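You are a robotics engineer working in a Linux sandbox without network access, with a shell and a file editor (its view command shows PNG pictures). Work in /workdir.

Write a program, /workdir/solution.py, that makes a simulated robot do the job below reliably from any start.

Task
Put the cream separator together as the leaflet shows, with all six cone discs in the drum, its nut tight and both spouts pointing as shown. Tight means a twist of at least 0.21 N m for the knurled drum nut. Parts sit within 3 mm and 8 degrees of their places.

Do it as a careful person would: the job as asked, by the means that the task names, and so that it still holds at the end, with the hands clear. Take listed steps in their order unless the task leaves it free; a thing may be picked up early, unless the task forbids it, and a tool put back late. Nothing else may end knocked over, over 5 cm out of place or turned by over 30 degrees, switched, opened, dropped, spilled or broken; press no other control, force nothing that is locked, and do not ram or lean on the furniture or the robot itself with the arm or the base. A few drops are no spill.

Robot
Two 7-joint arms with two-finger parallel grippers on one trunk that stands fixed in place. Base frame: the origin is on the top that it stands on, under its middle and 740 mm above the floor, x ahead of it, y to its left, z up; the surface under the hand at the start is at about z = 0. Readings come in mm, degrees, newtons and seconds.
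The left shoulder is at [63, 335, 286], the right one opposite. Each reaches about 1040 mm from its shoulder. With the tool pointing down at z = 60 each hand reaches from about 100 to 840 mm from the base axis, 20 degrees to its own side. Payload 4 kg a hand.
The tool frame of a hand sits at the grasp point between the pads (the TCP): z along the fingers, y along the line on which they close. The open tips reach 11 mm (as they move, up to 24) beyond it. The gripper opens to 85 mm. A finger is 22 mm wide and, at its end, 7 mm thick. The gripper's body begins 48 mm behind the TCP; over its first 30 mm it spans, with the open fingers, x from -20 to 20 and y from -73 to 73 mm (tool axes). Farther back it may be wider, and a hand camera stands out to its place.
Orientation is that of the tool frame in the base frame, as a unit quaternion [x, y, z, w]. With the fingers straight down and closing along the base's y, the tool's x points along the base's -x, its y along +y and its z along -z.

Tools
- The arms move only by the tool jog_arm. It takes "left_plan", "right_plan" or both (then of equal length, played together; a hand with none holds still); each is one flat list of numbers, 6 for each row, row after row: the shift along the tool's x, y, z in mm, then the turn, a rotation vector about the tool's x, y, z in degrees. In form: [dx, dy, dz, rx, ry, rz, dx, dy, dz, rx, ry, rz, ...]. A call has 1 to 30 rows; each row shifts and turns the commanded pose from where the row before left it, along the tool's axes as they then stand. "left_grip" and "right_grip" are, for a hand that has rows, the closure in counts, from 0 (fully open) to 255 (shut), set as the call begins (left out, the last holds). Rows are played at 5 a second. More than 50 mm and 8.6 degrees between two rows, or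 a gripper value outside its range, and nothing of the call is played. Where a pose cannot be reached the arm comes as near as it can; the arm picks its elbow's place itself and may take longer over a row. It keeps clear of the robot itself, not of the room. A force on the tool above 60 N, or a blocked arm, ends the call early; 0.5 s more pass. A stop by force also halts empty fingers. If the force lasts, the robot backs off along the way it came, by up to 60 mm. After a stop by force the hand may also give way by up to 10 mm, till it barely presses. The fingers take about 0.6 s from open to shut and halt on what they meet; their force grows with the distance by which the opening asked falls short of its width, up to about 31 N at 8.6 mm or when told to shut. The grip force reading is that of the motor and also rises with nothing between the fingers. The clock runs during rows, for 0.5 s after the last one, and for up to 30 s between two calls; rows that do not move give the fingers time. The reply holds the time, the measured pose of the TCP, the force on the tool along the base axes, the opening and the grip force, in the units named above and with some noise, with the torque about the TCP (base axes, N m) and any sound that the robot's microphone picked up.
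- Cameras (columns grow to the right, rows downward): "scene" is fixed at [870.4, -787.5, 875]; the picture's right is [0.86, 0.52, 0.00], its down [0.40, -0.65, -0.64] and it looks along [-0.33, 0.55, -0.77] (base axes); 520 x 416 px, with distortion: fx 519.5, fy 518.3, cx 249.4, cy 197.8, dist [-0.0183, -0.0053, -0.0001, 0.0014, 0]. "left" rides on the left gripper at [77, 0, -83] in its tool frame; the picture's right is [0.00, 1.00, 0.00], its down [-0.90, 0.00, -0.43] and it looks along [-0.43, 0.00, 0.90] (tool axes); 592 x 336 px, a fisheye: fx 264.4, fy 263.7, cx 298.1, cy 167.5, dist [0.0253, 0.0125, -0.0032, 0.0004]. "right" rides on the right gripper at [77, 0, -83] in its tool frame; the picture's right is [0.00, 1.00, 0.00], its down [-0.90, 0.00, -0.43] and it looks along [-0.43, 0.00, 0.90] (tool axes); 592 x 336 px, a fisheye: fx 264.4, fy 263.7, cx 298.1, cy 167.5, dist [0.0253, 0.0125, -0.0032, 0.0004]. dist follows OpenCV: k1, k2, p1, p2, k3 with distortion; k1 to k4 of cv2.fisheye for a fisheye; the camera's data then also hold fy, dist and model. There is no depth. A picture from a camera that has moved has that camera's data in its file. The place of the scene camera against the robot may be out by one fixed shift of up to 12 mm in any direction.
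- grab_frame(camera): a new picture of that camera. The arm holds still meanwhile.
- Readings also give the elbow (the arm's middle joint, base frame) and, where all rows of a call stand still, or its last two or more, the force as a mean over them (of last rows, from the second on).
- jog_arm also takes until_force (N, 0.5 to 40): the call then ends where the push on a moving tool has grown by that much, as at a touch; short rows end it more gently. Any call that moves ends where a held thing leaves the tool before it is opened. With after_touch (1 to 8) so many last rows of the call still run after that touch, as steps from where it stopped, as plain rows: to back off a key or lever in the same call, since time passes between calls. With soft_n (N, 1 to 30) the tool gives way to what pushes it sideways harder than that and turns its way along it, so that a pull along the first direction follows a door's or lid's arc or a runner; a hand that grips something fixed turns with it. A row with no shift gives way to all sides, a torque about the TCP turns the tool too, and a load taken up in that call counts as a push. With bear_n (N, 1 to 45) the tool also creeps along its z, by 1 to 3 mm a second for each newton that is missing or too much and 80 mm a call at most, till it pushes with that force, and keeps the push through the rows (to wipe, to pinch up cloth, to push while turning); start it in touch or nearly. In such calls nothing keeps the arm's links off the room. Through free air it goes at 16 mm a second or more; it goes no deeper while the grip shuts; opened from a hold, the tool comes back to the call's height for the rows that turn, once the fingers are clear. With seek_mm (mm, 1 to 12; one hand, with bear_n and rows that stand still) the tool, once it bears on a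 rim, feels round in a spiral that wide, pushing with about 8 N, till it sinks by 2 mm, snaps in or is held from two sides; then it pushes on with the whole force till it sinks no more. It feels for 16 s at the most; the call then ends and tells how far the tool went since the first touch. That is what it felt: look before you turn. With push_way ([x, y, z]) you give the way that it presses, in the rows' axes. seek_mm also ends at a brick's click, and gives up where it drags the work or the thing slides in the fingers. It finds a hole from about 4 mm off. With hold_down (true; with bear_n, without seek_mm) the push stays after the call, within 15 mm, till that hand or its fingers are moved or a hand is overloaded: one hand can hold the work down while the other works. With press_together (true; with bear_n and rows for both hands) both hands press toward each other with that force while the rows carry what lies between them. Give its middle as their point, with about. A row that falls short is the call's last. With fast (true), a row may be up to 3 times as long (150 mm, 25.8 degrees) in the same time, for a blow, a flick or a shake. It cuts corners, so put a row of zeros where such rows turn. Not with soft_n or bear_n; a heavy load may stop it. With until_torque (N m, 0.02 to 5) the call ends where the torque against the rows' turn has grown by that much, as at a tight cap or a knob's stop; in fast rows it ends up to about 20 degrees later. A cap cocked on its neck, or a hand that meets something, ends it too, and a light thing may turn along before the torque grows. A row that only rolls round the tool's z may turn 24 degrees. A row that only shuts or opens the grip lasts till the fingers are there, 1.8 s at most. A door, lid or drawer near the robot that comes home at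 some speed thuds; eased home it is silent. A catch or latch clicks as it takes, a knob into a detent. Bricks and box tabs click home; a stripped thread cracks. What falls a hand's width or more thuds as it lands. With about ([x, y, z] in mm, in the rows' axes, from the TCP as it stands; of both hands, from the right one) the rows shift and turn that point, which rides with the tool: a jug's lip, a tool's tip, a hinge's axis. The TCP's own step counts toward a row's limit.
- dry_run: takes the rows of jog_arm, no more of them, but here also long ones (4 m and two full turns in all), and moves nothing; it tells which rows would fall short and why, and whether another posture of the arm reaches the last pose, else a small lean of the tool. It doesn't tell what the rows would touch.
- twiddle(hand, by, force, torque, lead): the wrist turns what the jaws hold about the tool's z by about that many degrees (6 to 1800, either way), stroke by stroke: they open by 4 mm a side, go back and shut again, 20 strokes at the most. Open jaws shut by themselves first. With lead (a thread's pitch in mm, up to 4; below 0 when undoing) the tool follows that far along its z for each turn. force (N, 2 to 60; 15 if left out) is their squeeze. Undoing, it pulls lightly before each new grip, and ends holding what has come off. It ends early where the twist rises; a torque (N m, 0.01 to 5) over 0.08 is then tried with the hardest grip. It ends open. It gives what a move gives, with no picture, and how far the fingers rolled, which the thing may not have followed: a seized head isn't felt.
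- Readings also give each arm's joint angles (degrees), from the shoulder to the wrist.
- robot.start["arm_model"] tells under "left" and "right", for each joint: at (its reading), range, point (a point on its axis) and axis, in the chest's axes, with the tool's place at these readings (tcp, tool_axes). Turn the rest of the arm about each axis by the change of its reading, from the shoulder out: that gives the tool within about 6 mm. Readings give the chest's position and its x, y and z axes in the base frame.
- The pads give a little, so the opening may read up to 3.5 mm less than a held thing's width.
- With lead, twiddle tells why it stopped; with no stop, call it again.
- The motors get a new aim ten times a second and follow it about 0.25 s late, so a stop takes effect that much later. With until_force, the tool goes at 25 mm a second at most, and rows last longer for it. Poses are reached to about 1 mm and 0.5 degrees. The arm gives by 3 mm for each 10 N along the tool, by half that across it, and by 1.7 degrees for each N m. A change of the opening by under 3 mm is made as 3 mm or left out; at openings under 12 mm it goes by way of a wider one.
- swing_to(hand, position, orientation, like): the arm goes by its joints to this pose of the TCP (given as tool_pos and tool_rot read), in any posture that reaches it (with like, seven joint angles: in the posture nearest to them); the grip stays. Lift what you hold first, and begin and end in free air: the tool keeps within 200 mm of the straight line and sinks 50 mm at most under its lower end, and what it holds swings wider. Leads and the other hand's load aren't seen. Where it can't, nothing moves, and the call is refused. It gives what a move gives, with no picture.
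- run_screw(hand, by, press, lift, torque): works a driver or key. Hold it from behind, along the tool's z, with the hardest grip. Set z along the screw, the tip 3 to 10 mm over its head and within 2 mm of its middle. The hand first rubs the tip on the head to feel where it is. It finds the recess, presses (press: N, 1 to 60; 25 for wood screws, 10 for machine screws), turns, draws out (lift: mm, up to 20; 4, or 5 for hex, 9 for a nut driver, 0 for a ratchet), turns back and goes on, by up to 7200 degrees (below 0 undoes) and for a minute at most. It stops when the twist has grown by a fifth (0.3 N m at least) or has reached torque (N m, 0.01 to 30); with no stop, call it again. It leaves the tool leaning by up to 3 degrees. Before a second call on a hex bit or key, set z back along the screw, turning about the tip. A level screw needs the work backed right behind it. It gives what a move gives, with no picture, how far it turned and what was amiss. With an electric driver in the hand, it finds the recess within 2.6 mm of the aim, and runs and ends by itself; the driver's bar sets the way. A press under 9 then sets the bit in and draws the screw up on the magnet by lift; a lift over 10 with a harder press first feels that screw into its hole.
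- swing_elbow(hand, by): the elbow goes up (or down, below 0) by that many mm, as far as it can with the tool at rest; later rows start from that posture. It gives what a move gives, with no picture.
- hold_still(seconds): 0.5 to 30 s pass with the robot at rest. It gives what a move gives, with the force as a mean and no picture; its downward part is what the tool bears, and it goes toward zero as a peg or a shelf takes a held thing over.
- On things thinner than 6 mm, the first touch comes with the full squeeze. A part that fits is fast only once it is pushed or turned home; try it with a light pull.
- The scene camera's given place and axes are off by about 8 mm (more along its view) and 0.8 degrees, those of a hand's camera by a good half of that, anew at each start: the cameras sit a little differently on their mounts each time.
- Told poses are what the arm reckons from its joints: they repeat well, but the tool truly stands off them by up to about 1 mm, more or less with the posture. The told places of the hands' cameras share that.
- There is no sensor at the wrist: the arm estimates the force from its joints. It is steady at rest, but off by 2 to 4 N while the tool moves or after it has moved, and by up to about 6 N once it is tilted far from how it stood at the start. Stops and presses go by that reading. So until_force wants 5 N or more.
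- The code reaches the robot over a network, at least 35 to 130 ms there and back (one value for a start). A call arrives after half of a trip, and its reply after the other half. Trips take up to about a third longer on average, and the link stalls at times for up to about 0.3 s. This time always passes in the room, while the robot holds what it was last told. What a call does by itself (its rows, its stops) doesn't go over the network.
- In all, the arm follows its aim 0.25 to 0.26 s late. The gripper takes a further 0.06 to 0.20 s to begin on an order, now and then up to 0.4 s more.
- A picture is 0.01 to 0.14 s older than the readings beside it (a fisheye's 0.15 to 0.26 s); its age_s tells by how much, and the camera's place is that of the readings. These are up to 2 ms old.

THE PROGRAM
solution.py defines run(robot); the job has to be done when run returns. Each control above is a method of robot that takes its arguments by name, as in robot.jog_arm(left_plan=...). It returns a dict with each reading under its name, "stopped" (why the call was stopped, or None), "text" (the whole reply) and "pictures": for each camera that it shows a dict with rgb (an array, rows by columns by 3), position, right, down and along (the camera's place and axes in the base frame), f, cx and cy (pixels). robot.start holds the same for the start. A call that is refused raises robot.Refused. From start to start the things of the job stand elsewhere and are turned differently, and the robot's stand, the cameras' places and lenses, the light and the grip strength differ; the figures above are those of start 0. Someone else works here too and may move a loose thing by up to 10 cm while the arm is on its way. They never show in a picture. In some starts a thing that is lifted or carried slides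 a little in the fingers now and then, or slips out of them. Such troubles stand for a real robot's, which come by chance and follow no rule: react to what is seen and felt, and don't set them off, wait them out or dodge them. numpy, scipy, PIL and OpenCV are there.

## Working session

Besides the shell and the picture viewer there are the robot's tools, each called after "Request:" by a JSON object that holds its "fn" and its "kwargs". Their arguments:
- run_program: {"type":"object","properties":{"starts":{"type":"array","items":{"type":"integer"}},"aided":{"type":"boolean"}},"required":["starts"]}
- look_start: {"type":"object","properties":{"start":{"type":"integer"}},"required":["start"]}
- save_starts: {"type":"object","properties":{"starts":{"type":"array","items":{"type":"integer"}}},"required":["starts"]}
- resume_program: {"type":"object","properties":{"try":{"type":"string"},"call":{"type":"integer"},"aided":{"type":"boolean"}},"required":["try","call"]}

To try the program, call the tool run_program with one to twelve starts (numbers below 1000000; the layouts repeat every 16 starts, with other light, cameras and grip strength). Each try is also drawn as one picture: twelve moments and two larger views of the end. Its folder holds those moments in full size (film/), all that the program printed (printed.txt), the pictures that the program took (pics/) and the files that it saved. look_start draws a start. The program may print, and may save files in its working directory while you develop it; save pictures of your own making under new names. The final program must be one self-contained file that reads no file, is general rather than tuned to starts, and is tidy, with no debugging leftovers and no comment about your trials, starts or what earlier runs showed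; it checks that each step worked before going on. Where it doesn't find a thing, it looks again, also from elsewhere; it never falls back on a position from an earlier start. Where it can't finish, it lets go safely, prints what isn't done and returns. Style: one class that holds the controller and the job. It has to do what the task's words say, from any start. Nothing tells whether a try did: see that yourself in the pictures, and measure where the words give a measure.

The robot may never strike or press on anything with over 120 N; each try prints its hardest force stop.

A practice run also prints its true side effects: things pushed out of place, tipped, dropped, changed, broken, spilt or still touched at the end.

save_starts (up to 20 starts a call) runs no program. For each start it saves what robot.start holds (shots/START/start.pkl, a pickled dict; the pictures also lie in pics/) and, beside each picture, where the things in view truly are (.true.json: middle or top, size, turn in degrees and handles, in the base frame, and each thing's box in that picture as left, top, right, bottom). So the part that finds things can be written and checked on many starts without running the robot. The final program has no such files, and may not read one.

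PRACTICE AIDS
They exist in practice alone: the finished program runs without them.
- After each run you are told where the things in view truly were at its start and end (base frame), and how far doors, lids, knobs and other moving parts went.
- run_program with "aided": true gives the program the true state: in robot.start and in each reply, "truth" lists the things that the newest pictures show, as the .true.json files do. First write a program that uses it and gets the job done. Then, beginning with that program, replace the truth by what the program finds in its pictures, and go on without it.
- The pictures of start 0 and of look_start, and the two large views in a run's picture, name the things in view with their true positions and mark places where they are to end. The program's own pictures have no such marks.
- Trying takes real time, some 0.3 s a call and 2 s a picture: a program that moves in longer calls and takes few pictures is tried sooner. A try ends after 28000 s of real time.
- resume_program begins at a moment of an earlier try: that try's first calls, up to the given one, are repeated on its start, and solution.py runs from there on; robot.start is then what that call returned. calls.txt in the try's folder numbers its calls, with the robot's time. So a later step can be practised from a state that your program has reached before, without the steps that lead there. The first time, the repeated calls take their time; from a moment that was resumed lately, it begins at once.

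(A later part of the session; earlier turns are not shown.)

Request:
{"fn": "run_program", "kwargs": {"starts": [239,240,241,242,243,244,245,246,247,248,249,250]}}

```text
start 239: the program ran to its end; ended at 246 s after 120 calls; force stops 0; side effects: none; picture: runs/066_start239/film.png
truly, at the start (base frame, mm): separator stand middle [530.0, -76.0, 62.0], turned 91.0 degrees; crank middle [441.0, 132.0, 21.0], turned 91.0 degrees; drum bottom middle [681.0, -448.0, 42.0], turned -178.0 degrees; sealing ring middle [509.0, -300.0, 24.0], turned 93.0 degrees; cone disc middle [673.0, -377.0, 29.0], turned 93.0 degrees; cone disc middle [669.0, -292.0, 29.0], turned 93.0 degrees; cone disc middle [665.0, -207.0, 29.0], turned 93.0 degrees; cone disc middle [593.0, -381.0, 29.0], turned 93.0 degrees; cone disc middle [589.0, -296.0, 29.0], turned 93.0 degrees; cone disc middle [585.0, -211.0, 29.0], turned 93.0 degrees; drum hood middle [505.0, -215.0, 35.0], turned 93.0 degrees; skim milk spout middle [650.0, 165.0, 44.0], turned 41.0 degrees; cream spout middle [545.0, 169.0, 31.0], turned 141.0 degrees; float chamber middle [650.0, 352.0, 31.0], turned 23.0 degrees; float middle [357.0, 18.0, 14.0], turned -101.0 degrees; milk tank middle [487.0, 412.0, 48.0], turned -103.0 degrees
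truly, at the end (base frame, mm): separator stand middle [556.0, -72.0, 62.0], turned 81.0 degrees; crank middle [568.0, 0.0, 47.0], turned 81.0 degrees; drum bottom middle [554.0, -83.0, 154.0], turned -106.0 degrees; sealing ring middle [509.0, -300.0, 24.0], turned 93.0 degrees; cone disc middle [673.0, -377.0, 29.0], turned 93.0 degrees; cone disc middle [669.0, -292.0, 29.0], turned 93.0 degrees; cone disc middle [665.0, -207.0, 29.0], turned 93.0 degrees; cone disc middle [593.0, -381.0, 29.0], turned 93.0 degrees; cone disc middle [589.0, -296.0, 29.0], turned 93.0 degrees; cone disc middle [585.0, -211.0, 29.0], turned 93.0 degrees; drum hood middle [505.0, -215.0, 35.0], turned 93.0 degrees; skim milk spout middle [650.0, 165.0, 44.0], turned 41.0 degrees; cream spout middle [516.0, 242.0, 31.0], turned 145.0 degrees; float chamber middle [650.0, 352.0, 31.0], turned 23.0 degrees; float middle [357.0, 18.0, 14.0], turned -101.0 degrees; milk tank middle [487.0, 412.0, 48.0], turned -103.0 degrees
surprise
2 fitted; finished ; t 245.8 ['stand has been moved.', 'stand needed more room.', 'stand needed more room.']

start 240: the program ran to its end; ended at 220 s after 95 calls; force stops 0; side effects: none; picture: runs/066_start240/film.png
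truly, at the start (base frame, mm): separator stand middle [526.0, -179.0, 62.0], turned 91.0 degrees; crank middle [452.0, 44.0, 21.0], turned 87.0 degrees; drum bottom middle [411.0, -549.0, 42.0], turned 146.0 degrees; sealing ring middle [500.0, -405.0, 24.0], turned 91.0 degrees; cone disc middle [661.0, -488.0, 29.0], turned 91.0 degrees; cone disc middle [660.0, -403.0, 29.0], turned 91.0 degrees; cone disc middle [659.0, -318.0, 29.0], turned 91.0 degrees; cone disc middle [581.0, -489.0, 29.0], turned 91.0 degrees; cone disc middle [580.0, -404.0, 29.0], turned 91.0 degrees; cone disc middle [579.0, -319.0, 29.0], turned 91.0 degrees; drum hood middle [676.0, -172.0, 25.0], turned 36.0 degrees; skim milk spout middle [662.0, 62.0, 44.0], turned 37.0 degrees; cream spout middle [558.0, 73.0, 31.0], turned 137.0 degrees; float chamber middle [665.0, 268.0, 31.0], turned 156.0 degrees; float middle [494.0, -491.0, 24.0], turned 74.0 degrees; milk tank middle [460.0, 302.0, 51.0], turned -130.0 degrees
truly, at the end (base frame, mm): separator stand middle [541.0, -170.0, 62.0], turned 91.0 degrees; crank middle [541.0, -98.0, 47.0], turned 91.0 degrees; drum bottom middle [541.0, -182.0, 154.0], turned -176.0 degrees; sealing ring middle [500.0, -405.0, 24.0], turned 91.0 degrees; cone disc middle [661.0, -488.0, 29.0], turned 91.0 degrees; cone disc middle [660.0, -403.0, 29.0], turned 91.0 degrees; cone disc middle [659.0, -318.0, 29.0], turned 91.0 degrees; cone disc middle [581.0, -489.0, 29.0], turned 91.0 degrees; cone disc middle [580.0, -404.0, 29.0], turned 91.0 degrees; cone disc middle [579.0, -319.0, 29.0], turned 91.0 degrees; drum hood middle [676.0, -172.0, 25.0], turned 36.0 degrees; skim milk spout middle [662.0, 62.0, 44.0], turned 37.0 degrees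; cream spout middle [558.0, 73.0, 31.0], turned 137.0 degrees; float chamber middle [665.0, 268.0, 31.0], turned 156.0 degrees; float middle [494.0, -491.0, 24.0], turned 74.0 degrees; milk tank middle [460.0, 302.0, 51.0], turned -130.0 degrees
surprise
2 fitted; finished ; t 220.2 ['crank met something on its way down.', 'stand needed more room.']

start 241: the program ran to its end; ended at 191 s after 84 calls; force stops 0; side effects: none; picture: runs/066_start241/film.png
truly, at the start (base frame, mm): separator stand middle [550.0, -74.0, 62.0], turned 89.0 degrees; crank middle [422.0, 150.0, 21.0], turned 90.0 degrees; drum bottom middle [558.0, -480.0, 42.0], turned -127.0 degrees; sealing ring middle [523.0, -315.0, 24.0], turned 90.0 degrees; cone disc middle [683.0, -401.0, 29.0], turned 90.0 degrees; cone disc middle [683.0, -316.0, 29.0], turned 90.0 degrees; cone disc middle [684.0, -231.0, 29.0], turned 90.0 degrees; cone disc middle [603.0, -400.0, 29.0], turned 90.0 degrees; cone disc middle [603.0, -315.0, 29.0], turned 90.0 degrees; cone disc middle [604.0, -230.0, 29.0], turned 90.0 degrees; drum hood middle [696.0, -22.0, 25.0], turned 45.0 degrees; skim milk spout middle [631.0, 178.0, 44.0], turned 40.0 degrees; cream spout middle [526.0, 184.0, 31.0], turned 140.0 degrees; float chamber middle [601.0, 351.0, 31.0], turned -105.0 degrees; float middle [415.0, -364.0, 24.0], turned -144.0 degrees; milk tank middle [367.0, 368.0, 50.0], turned 2.0 degrees
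truly, at the end (base frame, mm): separator stand middle [491.0, -62.0, 62.0], turned 102.0 degrees; crank middle [477.0, 9.0, 47.0], turned 102.0 degrees; drum bottom middle [493.0, -73.0, 154.0], turned -81.0 degrees; sealing ring middle [523.0, -315.0, 24.0], turned 90.0 degrees; cone disc middle [683.0, -401.0, 29.0], turned 90.0 degrees; cone disc middle [683.0, -316.0, 29.0], turned 90.0 degrees; cone disc middle [684.0, -231.0, 29.0], turned 90.0 degrees; cone disc middle [603.0, -400.0, 29.0], turned 90.0 degrees; cone disc middle [603.0, -315.0, 29.0], turned 90.0 degrees; cone disc middle [604.0, -230.0, 29.0], turned 90.0 degrees; drum hood middle [696.0, -22.0, 25.0], turned 45.0 degrees; skim milk spout middle [631.0, 178.0, 44.0], turned 40.0 degrees; cream spout middle [526.0, 184.0, 31.0], turned 140.0 degrees; float chamber middle [601.0, 351.0, 31.0], turned -105.0 degrees; float middle [415.0, -364.0, 24.0], turned -144.0 degrees; milk tank middle [367.0, 368.0, 50.0], turned 2.0 degrees
leave
2 fitted; finished ; t 191.4 ['stand needed more room.']

start 242: the program ran to its end; ended at 300 s after 130 calls; force stops 0; side effects: none; picture: runs/066_start242/film.png
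truly, at the start (base frame, mm): separator stand middle [520.0, -175.0, 62.0], turned 90.0 degrees; crank middle [421.0, 56.0, 21.0], turned 80.0 degrees; drum bottom middle [496.0, -570.0, 44.0], turned -130.0 degrees; sealing ring middle [505.0, -420.0, 24.0], turned 90.0 degrees; cone disc middle [665.0, -505.0, 29.0], turned 90.0 degrees; cone disc middle [665.0, -420.0, 29.0], turned 90.0 degrees; cone disc middle [665.0, -335.0, 29.0], turned 90.0 degrees; cone disc middle [585.0, -505.0, 29.0], turned 90.0 degrees; cone disc middle [585.0, -420.0, 29.0], turned 90.0 degrees; cone disc middle [585.0, -335.0, 29.0], turned 90.0 degrees; drum hood middle [422.0, -446.0, 35.0], turned 23.0 degrees; skim milk spout middle [632.0, 48.0, 44.0], turned 30.0 degrees; cream spout middle [529.0, 72.0, 31.0], turned 130.0 degrees; float chamber middle [700.0, 283.0, 27.0], turned 91.0 degrees; float middle [588.0, -604.0, 14.0], turned 74.0 degrees; milk tank middle [483.0, 271.0, 53.0], turned 172.0 degrees
truly, at the end (base frame, mm): separator stand middle [601.0, -188.0, 62.0], turned 62.0 degrees; crank middle [635.0, -124.0, 47.0], turned 62.0 degrees; drum bottom middle [596.0, -197.0, 154.0], turned -33.0 degrees; sealing ring middle [505.0, -420.0, 24.0], turned 90.0 degrees; cone disc middle [665.0, -505.0, 29.0], turned 90.0 degrees; cone disc middle [665.0, -420.0, 29.0], turned 90.0 degrees; cone disc middle [665.0, -335.0, 29.0], turned 90.0 degrees; cone disc middle [585.0, -505.0, 29.0], turned 90.0 degrees; cone disc middle [585.0, -420.0, 29.0], turned 90.0 degrees; cone disc middle [585.0, -335.0, 29.0], turned 90.0 degrees; drum hood middle [422.0, -446.0, 35.0], turned 23.0 degrees; skim milk spout middle [632.0, 48.0, 44.0], turned 30.0 degrees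; cream spout middle [529.0, 72.0, 31.0], turned 130.0 degrees; float chamber middle [700.0, 283.0, 27.0], turned 91.0 degrees; float middle [588.0, -604.0, 14.0], turned 74.0 degrees; milk tank middle [483.0, 271.0, 53.0], turned 172.0 degrees
surprise
2 fitted; finished ; t 299.9 ['stand has been moved.', 'stand needed more room.', 'stand needed more room.', 'left arm was stopped on its way.']

start 243: the program ran to its end; ended at 210 s after 93 calls; force stops 0; side effects: none; picture: runs/066_start243/film.png
truly, at the start (base frame, mm): separator stand middle [511.0, -180.0, 62.0], turned 89.0 degrees; crank middle [442.0, 52.0, 21.0], turned 101.0 degrees; drum bottom middle [668.0, -244.0, 42.0], turned -31.0 degrees; sealing ring middle [520.0, -403.0, 24.0], turned 88.0 degrees; cone disc middle [677.0, -494.0, 29.0], turned 88.0 degrees; cone disc middle [680.0, -409.0, 29.0], turned 88.0 degrees; cone disc middle [683.0, -324.0, 29.0], turned 88.0 degrees; cone disc middle [597.0, -491.0, 29.0], turned 88.0 degrees; cone disc middle [600.0, -406.0, 29.0], turned 88.0 degrees; cone disc middle [603.0, -321.0, 29.0], turned 88.0 degrees; drum hood middle [523.0, -318.0, 35.0], turned 88.0 degrees; skim milk spout middle [643.0, 118.0, 44.0], turned 51.0 degrees; cream spout middle [538.0, 104.0, 31.0], turned 151.0 degrees; float chamber middle [606.0, 360.0, 27.0], turned 111.0 degrees; float middle [523.0, -599.0, 14.0], turned 124.0 degrees; milk tank middle [430.0, 218.0, 53.0], turned 101.0 degrees
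truly, at the end (base frame, mm): separator stand middle [490.0, -154.0, 62.0], turned 100.0 degrees; crank middle [477.0, -83.0, 47.0], turned 100.0 degrees; drum bottom middle [492.0, -165.0, 154.0], turned -84.0 degrees; sealing ring middle [520.0, -403.0, 24.0], turned 88.0 degrees; cone disc middle [677.0, -494.0, 29.0], turned 88.0 degrees; cone disc middle [680.0, -409.0, 29.0], turned 88.0 degrees; cone disc middle [683.0, -324.0, 29.0], turned 88.0 degrees; cone disc middle [597.0, -491.0, 29.0], turned 88.0 degrees; cone disc middle [600.0, -406.0, 29.0], turned 88.0 degrees; cone disc middle [603.0, -321.0, 29.0], turned 88.0 degrees; drum hood middle [523.0, -318.0, 35.0], turned 88.0 degrees; skim milk spout middle [643.0, 118.0, 44.0], turned 51.0 degrees; cream spout middle [538.0, 104.0, 31.0], turned 151.0 degrees; float chamber middle [606.0, 360.0, 27.0], turned 111.0 degrees; float middle [523.0, -599.0, 14.0], turned 124.0 degrees; milk tank middle [430.0, 218.0, 53.0], turned 101.0 degrees
leave
2 fitted; finished ; t 209.3 ['stand needed more room.']

start 244: the program ran to its end; ended at 747 s after 278 calls; force stops 1, the hardest at 60 N; side effects: none; picture: runs/066_start244/film.png
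truly, at the start (base frame, mm): separator stand middle [520.0, -75.0, 62.0], turned 90.0 degrees; crank middle [422.0, 150.0, 21.0], turned 88.0 degrees; drum bottom middle [471.0, -412.0, 52.0], turned 47.0 degrees; sealing ring middle [515.0, -321.0, 24.0], turned 90.0 degrees; cone disc middle [676.0, -405.0, 29.0], turned 90.0 degrees; cone disc middle [675.0, -320.0, 29.0], turned 90.0 degrees; cone disc middle [675.0, -235.0, 29.0], turned 90.0 degrees; cone disc middle [596.0, -406.0, 29.0], turned 90.0 degrees; cone disc middle [595.0, -321.0, 29.0], turned 90.0 degrees; cone disc middle [595.0, -236.0, 29.0], turned 90.0 degrees; drum hood middle [673.0, -74.0, 25.0], turned 31.0 degrees; skim milk spout middle [632.0, 171.0, 44.0], turned 38.0 degrees; cream spout middle [527.0, 180.0, 31.0], turned 138.0 degrees; float chamber middle [652.0, 369.0, 31.0], turned -144.0 degrees; float middle [410.0, -288.0, 24.0], turned 84.0 degrees; milk tank middle [446.0, 315.0, 53.0], turned 88.0 degrees
truly, at the end (base frame, mm): separator stand middle [371.0, -48.0, 62.0], turned 103.0 degrees; crank middle [369.0, 28.0, 18.0], turned -171.0 degrees; drum bottom middle [471.0, -412.0, 52.0], turned 47.0 degrees; sealing ring middle [515.0, -321.0, 24.0], turned 90.0 degrees; cone disc middle [676.0, -405.0, 29.0], turned 90.0 degrees; cone disc middle [675.0, -320.0, 29.0], turned 90.0 degrees; cone disc middle [675.0, -235.0, 29.0], turned 90.0 degrees; cone disc middle [596.0, -406.0, 29.0], turned 90.0 degrees; cone disc middle [595.0, -321.0, 29.0], turned 90.0 degrees; cone disc middle [595.0, -236.0, 29.0], turned 90.0 degrees; drum hood middle [673.0, -74.0, 25.0], turned 31.0 degrees; skim milk spout middle [632.0, 171.0, 44.0], turned 38.0 degrees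; cream spout middle [527.0, 180.0, 31.0], turned 138.0 degrees; float chamber middle [652.0, 369.0, 31.0], turned -144.0 degrees; float middle [410.0, -288.0, 24.0], turned 84.0 degrees; milk tank middle [446.0, 315.0, 53.0], turned 88.0 degrees
surprise
0 fitted; finished ; t 746.6 ['stand is not where it was.', 'stand is not where it was.', 'stand is not where it was.', 'stand is not where it was.', 'stand is not where it was.', 'stand is not where it was.', 'stand is not where it was.', 'stand is not where it was.', 'stand is not where it was.', 'stand is not where it was.', 'stand is not where it was.', 'stand is not where it was.', 'stand is not where it was.', 'stand is not where it was.', ' step failed too often.', 'left arm was stopped on its way.']

start 245: the program ran to its end; ended at 243 s after 106 calls; force stops 0; side effects: none; picture: runs/066_start245/film.png
truly, at the start (base frame, mm): separator stand middle [509.0, -79.0, 62.0], turned 93.0 degrees; crank middle [431.0, 137.0, 21.0], turned 92.0 degrees; drum bottom middle [401.0, -429.0, 52.0], turned 8.0 degrees; sealing ring middle [505.0, -320.0, 24.0], turned 90.0 degrees; cone disc middle [665.0, -405.0, 29.0], turned 90.0 degrees; cone disc middle [665.0, -320.0, 29.0], turned 90.0 degrees; cone disc middle [665.0, -235.0, 29.0], turned 90.0 degrees; cone disc middle [585.0, -405.0, 29.0], turned 90.0 degrees; cone disc middle [585.0, -320.0, 29.0], turned 90.0 degrees; cone disc middle [585.0, -235.0, 29.0], turned 90.0 degrees; drum hood middle [690.0, -108.0, 25.0], turned 127.0 degrees; skim milk spout middle [638.0, 173.0, 44.0], turned 42.0 degrees; cream spout middle [533.0, 175.0, 31.0], turned 142.0 degrees; float chamber middle [632.0, 433.0, 26.0], turned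 9.0 degrees; float middle [498.0, -436.0, 24.0], turned 54.0 degrees; milk tank middle [491.0, 398.0, 51.0], turned 5.0 degrees
truly, at the end (base frame, mm): separator stand middle [536.0, -71.0, 62.0], turned 98.0 degrees; crank middle [526.0, 1.0, 47.0], turned 98.0 degrees; drum bottom middle [537.0, -82.0, 154.0], turned 100.0 degrees; sealing ring middle [505.0, -320.0, 24.0], turned 90.0 degrees; cone disc middle [665.0, -405.0, 29.0], turned 90.0 degrees; cone disc middle [665.0, -320.0, 29.0], turned 90.0 degrees; cone disc middle [665.0, -235.0, 29.0], turned 90.0 degrees; cone disc middle [585.0, -405.0, 29.0], turned 90.0 degrees; cone disc middle [585.0, -320.0, 29.0], turned 90.0 degrees; cone disc middle [585.0, -235.0, 29.0], turned 90.0 degrees; drum hood middle [690.0, -108.0, 25.0], turned 127.0 degrees; skim milk spout middle [638.0, 173.0, 44.0], turned 42.0 degrees; cream spout middle [533.0, 175.0, 31.0], turned 142.0 degrees; float chamber middle [632.0, 433.0, 26.0], turned 9.0 degrees; float middle [498.0, -436.0, 24.0], turned 54.0 degrees; milk tank middle [491.0, 398.0, 51.0], turned 5.0 degrees
surprise
2 fitted; finished ; t 242.6 ['crank met something on its way down.', 'stand needed more room.']

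start 246: the program ran to its end; ended at 288 s after 120 calls; force stops 0; side effects: none; picture: runs/066_start246/film.png
truly, at the start (base frame, mm): separator stand middle [523.0, -171.0, 62.0], turned 81.0 degrees; crank middle [425.0, 33.0, 21.0], turned 93.0 degrees; drum bottom middle [485.0, -522.0, 52.0], turned -19.0 degrees; sealing ring middle [508.0, -421.0, 24.0], turned 91.0 degrees; cone disc middle [670.0, -502.0, 29.0], turned 91.0 degrees; cone disc middle [668.0, -417.0, 29.0], turned 91.0 degrees; cone disc middle [666.0, -332.0, 29.0], turned 91.0 degrees; cone disc middle [590.0, -504.0, 29.0], turned 91.0 degrees; cone disc middle [588.0, -419.0, 29.0], turned 91.0 degrees; cone disc middle [586.0, -334.0, 29.0], turned 91.0 degrees; drum hood middle [562.0, -637.0, 25.0], turned 35.0 degrees; skim milk spout middle [632.0, 70.0, 44.0], turned 43.0 degrees; cream spout middle [527.0, 72.0, 31.0], turned 143.0 degrees; float chamber middle [647.0, 316.0, 27.0], turned 11.0 degrees; float middle [388.0, -141.0, 14.0], turned 142.0 degrees; milk tank middle [395.0, 271.0, 53.0], turned -56.0 degrees
truly, at the end (base frame, mm): separator stand middle [512.0, -178.0, 62.0], turned 86.0 degrees; crank middle [517.0, -105.0, 47.0], turned 86.0 degrees; drum bottom middle [511.0, -189.0, 154.0], turned 0.0 degrees; sealing ring middle [508.0, -421.0, 24.0], turned 91.0 degrees; cone disc middle [670.0, -502.0, 29.0], turned 91.0 degrees; cone disc middle [668.0, -417.0, 29.0], turned 91.0 degrees; cone disc middle [666.0, -332.0, 29.0], turned 91.0 degrees; cone disc middle [590.0, -504.0, 29.0], turned 91.0 degrees; cone disc middle [588.0, -419.0, 29.0], turned 91.0 degrees; cone disc middle [586.0, -334.0, 29.0], turned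 91.0 degrees; drum hood middle [562.0, -637.0, 25.0], turned 35.0 degrees; skim milk spout middle [632.0, 70.0, 44.0], turned 43.0 degrees; cream spout middle [527.0, 72.0, 31.0], turned 143.0 degrees; float chamber middle [647.0, 316.0, 27.0], turned 11.0 degrees; float middle [388.0, -141.0, 14.0], turned 142.0 degrees; milk tank middle [395.0, 271.0, 53.0], turned -56.0 degrees
surprise
2 fitted; finished ; t 287.8 ['crank met something on its way down.', 'stand needed more room.', 'stand needed more room.']

start 247: the program ran to its end; ended at 290 s after 132 calls; force stops 0; side effects: none; picture: runs/066_start247/film.png
truly, at the start (base frame, mm): separator stand middle [520.0, -76.0, 62.0], turned 104.0 degrees; crank middle [442.0, 171.0, 21.0], turned 88.0 degrees; drum bottom middle [569.0, -479.0, 42.0], turned 50.0 degrees; sealing ring middle [507.0, -311.0, 24.0], turned 87.0 degrees; cone disc middle [662.0, -406.0, 29.0], turned 87.0 degrees; cone disc middle [667.0, -321.0, 29.0], turned 87.0 degrees; cone disc middle [672.0, -236.0, 29.0], turned 87.0 degrees; cone disc middle [582.0, -401.0, 29.0], turned 87.0 degrees; cone disc middle [587.0, -316.0, 29.0], turned 87.0 degrees; cone disc middle [592.0, -231.0, 29.0], turned 87.0 degrees; drum hood middle [356.0, 37.0, 25.0], turned 137.0 degrees; skim milk spout middle [652.0, 190.0, 44.0], turned 38.0 degrees; cream spout middle [547.0, 201.0, 31.0], turned 138.0 degrees; float chamber middle [654.0, 438.0, 27.0], turned 12.0 degrees; float middle [397.0, -291.0, 24.0], turned -55.0 degrees; milk tank middle [478.0, 401.0, 53.0], turned 86.0 degrees
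truly, at the end (base frame, mm): separator stand middle [527.0, -60.0, 62.0], turned 109.0 degrees; crank middle [503.0, 9.0, 47.0], turned 109.0 degrees; drum bottom middle [530.0, -70.0, 154.0], turned 105.0 degrees; sealing ring middle [507.0, -311.0, 24.0], turned 87.0 degrees; cone disc middle [662.0, -406.0, 29.0], turned 87.0 degrees; cone disc middle [667.0, -321.0, 29.0], turned 87.0 degrees; cone disc middle [672.0, -236.0, 29.0], turned 87.0 degrees; cone disc middle [582.0, -401.0, 29.0], turned 87.0 degrees; cone disc middle [587.0, -316.0, 29.0], turned 87.0 degrees; cone disc middle [592.0, -231.0, 29.0], turned 87.0 degrees; drum hood middle [356.0, 37.0, 25.0], turned 137.0 degrees; skim milk spout middle [652.0, 190.0, 44.0], turned 38.0 degrees; cream spout middle [547.0, 201.0, 31.0], turned 138.0 degrees; float chamber middle [654.0, 438.0, 27.0], turned 12.0 degrees; float middle [397.0, -291.0, 24.0], turned -55.0 degrees; milk tank middle [478.0, 401.0, 53.0], turned 86.0 degrees
surprise
2 fitted; finished ; t 290.2 ['crank met something on its way down.', 'stand needed more room.', 'stand needed more room.']

start 248: the program ran to its end; ended at 828 s after 593 calls; force stops 0; side effects: none; picture: runs/066_start248/film.png
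truly, at the start (base frame, mm): separator stand middle [537.0, -175.0, 62.0], turned 83.0 degrees; crank middle [435.0, 71.0, 21.0], turned 86.0 degrees; drum bottom middle [422.0, -587.0, 42.0], turned 158.0 degrees; sealing ring middle [508.0, -410.0, 24.0], turned 88.0 degrees; cone disc middle [666.0, -499.0, 29.0], turned 88.0 degrees; cone disc middle [668.0, -414.0, 29.0], turned 88.0 degrees; cone disc middle [670.0, -329.0, 29.0], turned 88.0 degrees; cone disc middle [586.0, -497.0, 29.0], turned 88.0 degrees; cone disc middle [588.0, -412.0, 29.0], turned 88.0 degrees; cone disc middle [591.0, -327.0, 29.0], turned 88.0 degrees; drum hood middle [679.0, -78.0, 25.0], turned 128.0 degrees; skim milk spout middle [645.0, 82.0, 44.0], turned 36.0 degrees; cream spout middle [541.0, 96.0, 31.0], turned 136.0 degrees; float chamber middle [713.0, 323.0, 26.0], turned -91.0 degrees; float middle [505.0, -600.0, 14.0], turned -81.0 degrees; milk tank middle [503.0, 311.0, 53.0], turned -126.0 degrees
truly, at the end (base frame, mm): separator stand middle [508.0, -146.0, 62.0], turned 95.0 degrees; crank middle [501.0, -73.0, 47.0], turned 95.0 degrees; drum bottom middle [509.0, -158.0, 154.0], turned -89.0 degrees; sealing ring middle [508.0, -410.0, 24.0], turned 88.0 degrees; cone disc middle [666.0, -499.0, 29.0], turned 88.0 degrees; cone disc middle [668.0, -414.0, 29.0], turned 88.0 degrees; cone disc middle [670.0, -329.0, 29.0], turned 88.0 degrees; cone disc middle [586.0, -497.0, 29.0], turned 88.0 degrees; cone disc middle [588.0, -412.0, 29.0], turned 88.0 degrees; cone disc middle [591.0, -327.0, 29.0], turned 88.0 degrees; drum hood middle [679.0, -78.0, 25.0], turned 128.0 degrees; skim milk spout middle [646.0, 86.0, 44.0], turned 35.0 degrees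; cream spout middle [542.0, 100.0, 31.0], turned 136.0 degrees; float chamber middle [714.0, 326.0, 26.0], turned -92.0 degrees; float middle [505.0, -600.0, 14.0], turned -81.0 degrees; milk tank middle [504.0, 315.0, 53.0], turned -126.0 degrees
leave
2 fitted; finished ; t 827.8 ['stand needed more room.', 'stand needed more room.', 'stand needed more room.', 'crank does not go home.', 'crank does not go home.', 'crank does not go home.', 'crank does not go home.', 'crank does not go home.']

start 249: the program ran to its end; ended at 299 s after 120 calls; force stops 0; side effects: none; picture: runs/066_start249/film.png
truly, at the start (base frame, mm): separator stand middle [517.0, -174.0, 62.0], turned 96.0 degrees; crank middle [461.0, 62.0, 21.0], turned 89.0 degrees; drum bottom middle [497.0, -504.0, 52.0], turned 86.0 degrees; sealing ring middle [503.0, -419.0, 24.0], turned 86.0 degrees; cone disc middle [657.0, -515.0, 29.0], turned 86.0 degrees; cone disc middle [663.0, -430.0, 29.0], turned 86.0 degrees; cone disc middle [669.0, -346.0, 29.0], turned 86.0 degrees; cone disc middle [577.0, -510.0, 29.0], turned 86.0 degrees; cone disc middle [583.0, -425.0, 29.0], turned 86.0 degrees; cone disc middle [589.0, -340.0, 29.0], turned 86.0 degrees; drum hood middle [509.0, -335.0, 35.0], turned 86.0 degrees; skim milk spout middle [670.0, 87.0, 44.0], turned 39.0 degrees; cream spout middle [565.0, 94.0, 31.0], turned 139.0 degrees; float chamber middle [707.0, 335.0, 27.0], turned 86.0 degrees; float middle [417.0, -527.0, 24.0], turned -153.0 degrees; milk tank middle [560.0, 334.0, 49.0], turned 172.0 degrees
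truly, at the end (base frame, mm): separator stand middle [543.0, -157.0, 62.0], turned 101.0 degrees; crank middle [530.0, -85.0, 47.0], turned 101.0 degrees; drum bottom middle [545.0, -168.0, 154.0], turned -169.0 degrees; sealing ring middle [503.0, -419.0, 24.0], turned 86.0 degrees; cone disc middle [657.0, -515.0, 29.0], turned 86.0 degrees; cone disc middle [663.0, -430.0, 29.0], turned 86.0 degrees; cone disc middle [669.0, -346.0, 29.0], turned 86.0 degrees; cone disc middle [577.0, -510.0, 29.0], turned 86.0 degrees; cone disc middle [583.0, -425.0, 29.0], turned 86.0 degrees; cone disc middle [589.0, -340.0, 29.0], turned 86.0 degrees; drum hood middle [508.0, -329.0, 35.0], turned 85.0 degrees; skim milk spout middle [670.0, 87.0, 44.0], turned 39.0 degrees; cream spout middle [565.0, 94.0, 31.0], turned 139.0 degrees; float chamber middle [707.0, 335.0, 27.0], turned 86.0 degrees; float middle [417.0, -527.0, 24.0], turned -153.0 degrees; milk tank middle [560.0, 334.0, 49.0], turned 172.0 degrees
surprise
2 fitted; finished ; t 299.2 ['crank met something on its way down.', 'stand needed more room.', 'drum bottom left the fingers.']

start 250: the program ran to its end; ended at 270 s after 127 calls; force stops 0; side effects: none; picture: runs/066_start250/film.png
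truly, at the start (base frame, mm): separator stand middle [520.0, -75.0, 62.0], turned 90.0 degrees; crank middle [429.0, 167.0, 21.0], turned 84.0 degrees; drum bottom middle [512.0, -469.0, 42.0], turned 102.0 degrees; sealing ring middle [502.0, -313.0, 24.0], turned 89.0 degrees; cone disc middle [661.0, -400.0, 29.0], turned 89.0 degrees; cone disc middle [662.0, -315.0, 29.0], turned 89.0 degrees; cone disc middle [664.0, -230.0, 29.0], turned 89.0 degrees; cone disc middle [581.0, -399.0, 29.0], turned 89.0 degrees; cone disc middle [582.0, -314.0, 29.0], turned 89.0 degrees; cone disc middle [584.0, -229.0, 29.0], turned 89.0 degrees; drum hood middle [676.0, -90.0, 25.0], turned 121.0 degrees; skim milk spout middle [640.0, 173.0, 44.0], turned 34.0 degrees; cream spout middle [536.0, 190.0, 31.0], turned 134.0 degrees; float chamber middle [621.0, 381.0, 31.0], turned 175.0 degrees; float middle [597.0, -486.0, 14.0], turned 27.0 degrees; milk tank middle [468.0, 393.0, 53.0], turned -117.0 degrees
truly, at the end (base frame, mm): separator stand middle [486.0, -55.0, 62.0], turned 101.0 degrees; crank middle [472.0, 16.0, 47.0], turned 101.0 degrees; drum bottom middle [489.0, -66.0, 154.0], turned 99.0 degrees; sealing ring middle [502.0, -313.0, 24.0], turned 89.0 degrees; cone disc middle [661.0, -400.0, 29.0], turned 89.0 degrees; cone disc middle [662.0, -315.0, 29.0], turned 89.0 degrees; cone disc middle [664.0, -230.0, 29.0], turned 89.0 degrees; cone disc middle [581.0, -399.0, 29.0], turned 89.0 degrees; cone disc middle [582.0, -314.0, 29.0], turned 89.0 degrees; cone disc middle [584.0, -229.0, 29.0], turned 89.0 degrees; drum hood middle [676.0, -90.0, 25.0], turned 121.0 degrees; skim milk spout middle [640.0, 173.0, 44.0], turned 34.0 degrees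; cream spout middle [536.0, 190.0, 31.0], turned 134.0 degrees; float chamber middle [621.0, 381.0, 31.0], turned 175.0 degrees; float middle [597.0, -486.0, 14.0], turned 27.0 degrees; milk tank middle [468.0, 393.0, 53.0], turned -117.0 degrees
surprise
2 fitted; finished ; t 269.8 ['crank met something on its way down.', 'stand needed more room.', 'stand needed more room.', 'stand needed more room.']
```

```bash
cd /workdir/runs; for s in 239 240 241 242 243 244 245 246 247 248 249 250; do echo "== $s"; grep -E "INJECT|SLIDE|  room" 066_start$s/log.txt | cut -c1-140 | uniq | head -14; done
```

```text
== 239
  INJECT surprise [44.39 38.71  0.  ] expect [  0. -48.   0.]
  SLIDE asked [44.39 38.71  0.  ] got [27.39 30.6  -0.03] turn -9.8
  room [0. 0. 0.]
  room [  0. -32.   0.]
  SLIDE asked [  0. -32.   0.] got [ -1.4  -20.65   0.25] turn 0.3
  room [  0. -16.   0.]
  SLIDE asked [  0. -16.   0.] got [-1.91 -5.98  0.07] turn 0.2
  room [0. 0. 0.]
== 240
  INJECT surprise [19.51 67.32  0.  ] expect [-16. -64.   0.]
  SLIDE asked [19.51 67.32  0.  ] got [15.54 53.64 -0.02] turn -0.9
  room [0. 0. 0.]
  room [  0. -56.   0.]
  SLIDE asked [  0. -56.   0.] got [ -0.55 -46.46  -0.04] turn 0.3
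  room [0. 0. 0.]
== 241
  INJECT leave [-88.3   30.59   0.  ] expect [ 16. -24.   0.]
  SLIDE asked [-88.3   30.59   0.  ] got [-68.38  27.39  -0.03] turn 12.8
  room [ 16. -24.   0.]
  SLIDE asked [ 16. -24.   0.] got [ 11.69 -15.3   -0.06] turn -0.1
  room [0. 0. 0.]
== 242
  INJECT surprise [81.99 22.58  0.  ] expect [-56. -32.   0.]
  SLIDE asked [81.99 22.58  0.  ] got [48.62 21.9  -0.04] turn -21.1
  room [0. 0. 0.]
  room [ 24. -40.   0.]
  SLIDE asked [ 24. -40.   0.] got [ 16.44 -26.12   0.33] turn -4.9
  room [ 16. -16.   0.]
  SLIDE asked [ 16. -16.   0.] got [ 9.36 -5.93  0.04] turn -0.6
  room [0. 0. 0.]
== 243
  INJECT leave [-71.22  27.51   0.  ] expect [40. -8.  0.]
  SLIDE asked [-71.22  27.51   0.  ] got [-50.11  26.16   0.05] turn 13.4
  room [80.  0.  0.]
  SLIDE asked [80.  0.  0.] got [31.38  0.28 -0.31] turn -0.2
  room [0. 0. 0.]
== 244
  INJECT surprise [-70.08  41.94   0.  ] expect [ 32. -40.   0.]
  SLIDE asked [-70.08  41.94   0.  ] got [-49.5   36.35  -0.01] turn 11.0
  room [0. 0. 0.]
== 245
  INJECT surprise [-88.33   1.14   0.  ] expect [64. -8.  0.]
  SLIDE asked [-88.33   1.14   0.  ] got [-63.42   4.81   0.03] turn 11.0
  room [0. 0. 0.]
  room [112.   0.   0.]
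  SLIDE asked [112.   0.   0.] got [90.37  3.05 -0.04] turn -12.8
  room [0. 0. 0.]
== 246
  INJECT surprise [-21.1   57.91   0.  ] expect [ 24. -64.   0.]
  SLIDE asked [-21.1   57.91   0.  ] got [-13.46  41.43  -0.05] turn 4.9
  room [0. 0. 0.]
  room [  0. -56.   0.]
  SLIDE asked [  0. -56.   0.] got [  2.06 -42.24  -0.02] turn 0.7
  room [  0. -16.   0.]
  SLIDE asked [  0. -16.   0.] got [ 2.07 -6.29  0.08] turn 0.2
  room [0. 0. 0.]
== 247
  INJECT surprise [-88.9  -15.07   0.  ] expect [88.  8.  0.]
  SLIDE asked [-88.9  -15.07   0.  ] got [-68.36  -7.76  -0.04] turn 14.2
  room [0. 0. 0.]
  room [80. 32.  0.]
  SLIDE asked [80. 32.  0.] got [61.87 26.72  0.13] turn -9.0
  room [24. -8.  0.]
  SLIDE asked [24. -8.  0.] got [14.03 -3.06 -0.04] turn -0.6
  room [0. 0. 0.]
== 248
  INJECT leave [-30.98  89.74   0.  ] expect [-24. -64.   0.]
  SLIDE asked [-30.98  89.74   0.  ] got [-16.13  64.22   0.  ] turn 10.1
  room [-16. -40.   0.]
  SLIDE asked [-16. -40.   0.] got [ -9.53 -24.01  -0.04] turn 0.9
  room [ -8. -16.   0.]
  SLIDE asked [ -8. -16.   0.] got [-1.7  -4.67 -0.06] turn 0.5
  room [  0. -16.   0.]
  SLIDE asked [  0. -16.   0.] got [ 1.62 -5.04 -0.02] turn 0.4
  room [0. 0. 0.]
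== 249
  INJECT surprise [-64.64   5.71   0.  ] expect [40.  0.  0.]
  SLIDE asked [-64.64   5.71   0.  ] got [-52.77   8.07   0.01] turn 6.8
  room [0. 0. 0.]
  room [88.  8.  0.]
  SLIDE asked [88.  8.  0.] got [79.49  8.33 -0.09] turn -0.8
  room [0. 0. 0.]
== 250
  INJECT surprise [-83.82  22.19   0.  ] expect [48. -8.  0.]
  SLIDE asked [-83.82  22.19   0.  ] got [-63.37  19.87  -0.01] turn 13.7
  room [0. 0. 0.]
  room [48.  0.  0.]
  SLIDE asked [48.  0.  0.] got [8.8  1.9  0.01] turn -0.8
  room [40.  0.  0.]
  SLIDE asked [40.  0.  0.] got [ 4.92  1.66 -0.13] turn -0.8
  room [32. -8.  0.]
  SLIDE asked [32. -8.  0.] got [18.86 -3.91  0.05] turn -0.6
  room [0. 0. 0.]
```

```bash
cd /workdir/runs; sed -n '/INJECT/,$p' 066_start244/log.txt | cut -c1-230 | head -90
```

```text
  INJECT surprise [-70.08  41.94   0.  ] expect [ 32. -40.   0.]
  row F [-0.9, 0.0, 1.7] T [-0.12, -0.21, 0.01] r pos [520.6, -18.8, 159.8] open 26.9 0.0 q [28, 40, -9, 75, 7, 64, 51] elb -1 n 32
  stand 0.66 d [-0.2  0.   0. ] drift [0. 0.] yaw 89.8 []
  row F [-1.7, -0.8, 1.5] T [0.02, -0.27, -0.12] r pos [520.5, -19.2, 160.5] open 26.9 0.1 q [28, 41, -9, 75, 7, 64, 50] elb -1 n 34
  row F [0.2, 0.1, 2.8] T [-0.07, 0.16, -0.02] r pos [520.4, -18.0, 90.4] open 26.9 0.1 q [28, 46, -9, 79, 8, 55, 50] elb -2 n 35
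  push short -0.8 off [-0.2  0.5 -0.8] F [0.2, 0.1, 2.8] n 35
  row F [-0.6, -0.6, 2.4] T [0.07, 0.02, 0.09] r pos [520.2, -17.8, 92.2] open 26.9 0.0 q [29, 45, -9, 79, 8, 55, 49] elb -2 n 36
  row F [-0.7, 0.0, 1.7] T [-0.04, 0.1, -0.01] r pos [521.1, -18.7, 90.8] open 26.9 0.0 q [28, 46, -9, 79, 8, 55, 49] elb -2 n 37
  row F [-3.0, -1.2, 1.2] T [0.16, 0.01, -0.01] r pos [520.6, -19.1, 91.1] open 8.9 40.0 q [28, 46, -9, 79, 8, 55, 50] elb -2 n 38
  shut 8.9
  row F [10.5, -3.7, 1.4] T [0.18, 0.18, 0.95] r pos [457.0, 20.9, 89.1] open 12.5 39.5 q [36, 43, -9, 86, 8, 51, 42] elb -1 n 39
  row F [1.0, -0.7, 1.9] T [0.06, 0.21, 0.18] r pos [456.9, 21.0, 89.0] open 26.4 0.1 q [36, 43, -9, 86, 8, 51, 42] elb -1 n 40
  row F [0.1, 0.8, 0.9] T [-0.11, -0.08, -0.21] r pos [451.2, 23.5, 161.5] open 26.4 0.1 q [35, 37, -10, 81, 7, 61, 42] elb -1 n 41
  stand 0.62 d [12.  -3.1 -0. ] drift [0. 0.] yaw 101.2 []
  SLIDE asked [-70.08  41.94   0.  ] got [-49.5   36.35  -0.01] turn 11.0
  slid [-49.5   36.35  -0.01] 11.004943224506306
== snap 43 t=119.0 cpu=41 injected
-- 0 crank
  room [0. 0. 0.]
  plan left merit 52.3 wide 26 grip 7.9/21 lean 90 [427.3 133.8  42.6] z[-26.9   0.7] yaw -1.5
  fit crank 0.96 [449.4 114.3  20.7] z[ 1.1 57.3] yaw 178.9
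  moved 2.3  loc p0045_l_crank []
  push short -0.9 off [-0.7  0.8 -0.9] F [0.6, -0.2, 3.1] n 47
  shut 7.9
  picked l pos [428.7, 135.5, 75.6] open 7.9 40.1 q [31, 50, 19, 83, -21, 77, -3] elb -6 n 51
   ![54] stopped in row 18 (left hand): touch
  push short 40.0 off [ 0.8  1.4 40. ] F [-3.7, 1.9, -0.2] n 54
   ![58] left hand out of reach, approached as far as the arm can: row 1
  stand 0.00 d [0. 0. 0.] drift [0. 0.] yaw 90.2 []
  stand 0.00 d [0. 0. 0.] drift [0. 0.] yaw 90.2 []
  stand 0.00 d [0. 0. 0.] drift [0. 0.] yaw 90.2 []
Trying again: the stand is not where it was.
  trouble l pos [470.6, 450.7, 300.2] open 7.9 40.3 q [-56, 28, -62, 86, -154, -80, 172] elb -31 n 65
    []
== snap 65 t=168.6 cpu=46 trouble
  unfold l pos [470.6, 450.7, 300.2] open 7.9 40.3 q [-56, 28, -62, 86, -154, -80, 172] elb -31 n 65
  unfolded l pos [470.6, 450.7, 300.2] open 7.9 40.3 q [-56, 28, -62, 86, -154, -80, 172] elb -31 n 66
-- 0 crank
  room [0. 0. 0.]
  push short -0.9 off [ 0.4  0.8 -0.9] F [-2.1, 0.5, 0.0] n 70
  held 0.59 d [-1.2 -0.4  5.6] [0.2 4.  0. ] open 7.9 p0071_l_crank [] [524.9  11.7  74.9]
  stand 0.00 d [0. 0. 0.] drift [0. 0.] yaw 90.2 []
   ![74] left hand out of reach, approached as far as the arm can: row 1
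  stand 0.00 d [0. 0. 0.] drift [0. 0.] yaw 90.2 []
  stand 0.00 d [0. 0. 0.] drift [0. 0.] yaw 90.2 []
  stand 0.00 d [0. 0. 0.] drift [0. 0.] yaw 90.2 []
Trying again: the stand is not where it was.
  trouble l pos [469.9, 450.4, 300.3] open 7.9 40.2 q [-53, 26, -57, 86, -157, -79, 174] elb -25 n 81
    []
== snap 81 t=211.0 cpu=51 trouble
  unfold l pos [469.9, 450.4, 300.3] open 7.9 40.2 q [-53, 26, -57, 86, -157, -79, 174] elb -25 n 81
  unfolded l pos [469.9, 450.4, 300.3] open 7.9 40.2 q [-53, 26, -57, 86, -157, -79, 174] elb -25 n 82
-- 0 crank
  room [0. 0. 0.]
  push short -1.2 off [ 1.2  0.8 -1.2] F [-1.4, 0.2, 0.2] n 86
  held 0.60 d [ 0.2 -0.  -0.2] [-0.  -0.1 -0. ] open 7.9 p0087_l_crank [] [521.3  11.3  78.6]
  stand 0.00 d [0. 0. 0.] drift [0. 0.] yaw 90.2 []
   ![90] left hand out of reach, approached as far as the arm can: row 1
  stand 0.00 d [0. 0. 0.] drift [0. 0.] yaw 90.2 []
  stand 0.00 d [0. 0. 0.] drift [0. 0.] yaw 90.2 []
  stand 0.00 d [0. 0. 0.] drift [0. 0.] yaw 90.2 []
Trying again: the stand is not where it was.
  trouble l pos [469.4, 449.7, 301.5] open 7.9 39.9 q [-53, 26, -56, 86, -158, -79, 175] elb -24 n 97
    []
== snap 97 t=253.2 cpu=57 trouble
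  unfold l pos [469.4, 449.7, 301.5] open 7.9 39.9 q [-53, 26, -56, 86, -158, -79, 175] elb -24 n 97
  unfolded l pos [469.4, 449.7, 301.5] open 7.9 39.9 q [-53, 26, -56, 86, -158, -79, 175] elb -24 n 98
-- 0 crank
  room [0. 0. 0.]
  push short 0.4 off [0.6 0.7 0.4] F [-2.4, -0.7, 0.9] n 102
  held 0.60 d [ 0.1 -0.  -0.2] [ 0. -0.  0.] open 7.9 p0103_l_crank [] [520.8  11.2  79.9]
  stand 0.00 d [0. 0. 0.] drift [0. 0.] yaw 90.2 []
   ![106] left hand out of reach, approached as far as the arm can: row 1
  stand 0.00 d [0. 0. 0.] drift [0. 0.] yaw 90.2 []
  stand 0.00 d [0. 0. 0.] drift [0. 0.] yaw 90.2 []
  stand 0.00 d [0. 0. 0.] drift [0. 0.] yaw 90.2 []
Trying again: the stand is not where it was.
  trouble l pos [467.7, 450.1, 301.4] open 7.9 39.8 q [-53, 25, -56, 86, -158, -79, 175] elb -24 n 113
    []
== snap 113 t=294.6 cpu=63 trouble
  unfold l pos [467.7, 450.1, 301.4] open 7.9 39.8 q [-53, 25, -56, 86, -158, -79, 175] elb -24 n 113
  unfolded l pos [467.7, 450.1, 301.4] open 7.9 39.8 q [-53, 25, -56, 86, -158, -79, 175] elb -24 n 114
-- 0 crank
  room [0. 0. 0.]
  push short 0.7 off [ 0.1 -0.4  0.7] F [-2.6, 0.2, 0.2] n 118
  held 0.61 d [ 0.1 -0.  -0.1] [-0.   0.2 -0. ] open 7.9 p0119_l_crank [] [520.3  10.1  80.2]
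  stand 0.00 d [0. 0. 0.] drift [0. 0.] yaw 90.2 []
   ![122] left hand out of reach, approached as far as the arm can: row 1
  stand 0.00 d [0. 0. 0.] drift [0. 0.] yaw 90.2 []
  stand 0.00 d [0. 0. 0.] drift [0. 0.] yaw 90.2 []
```

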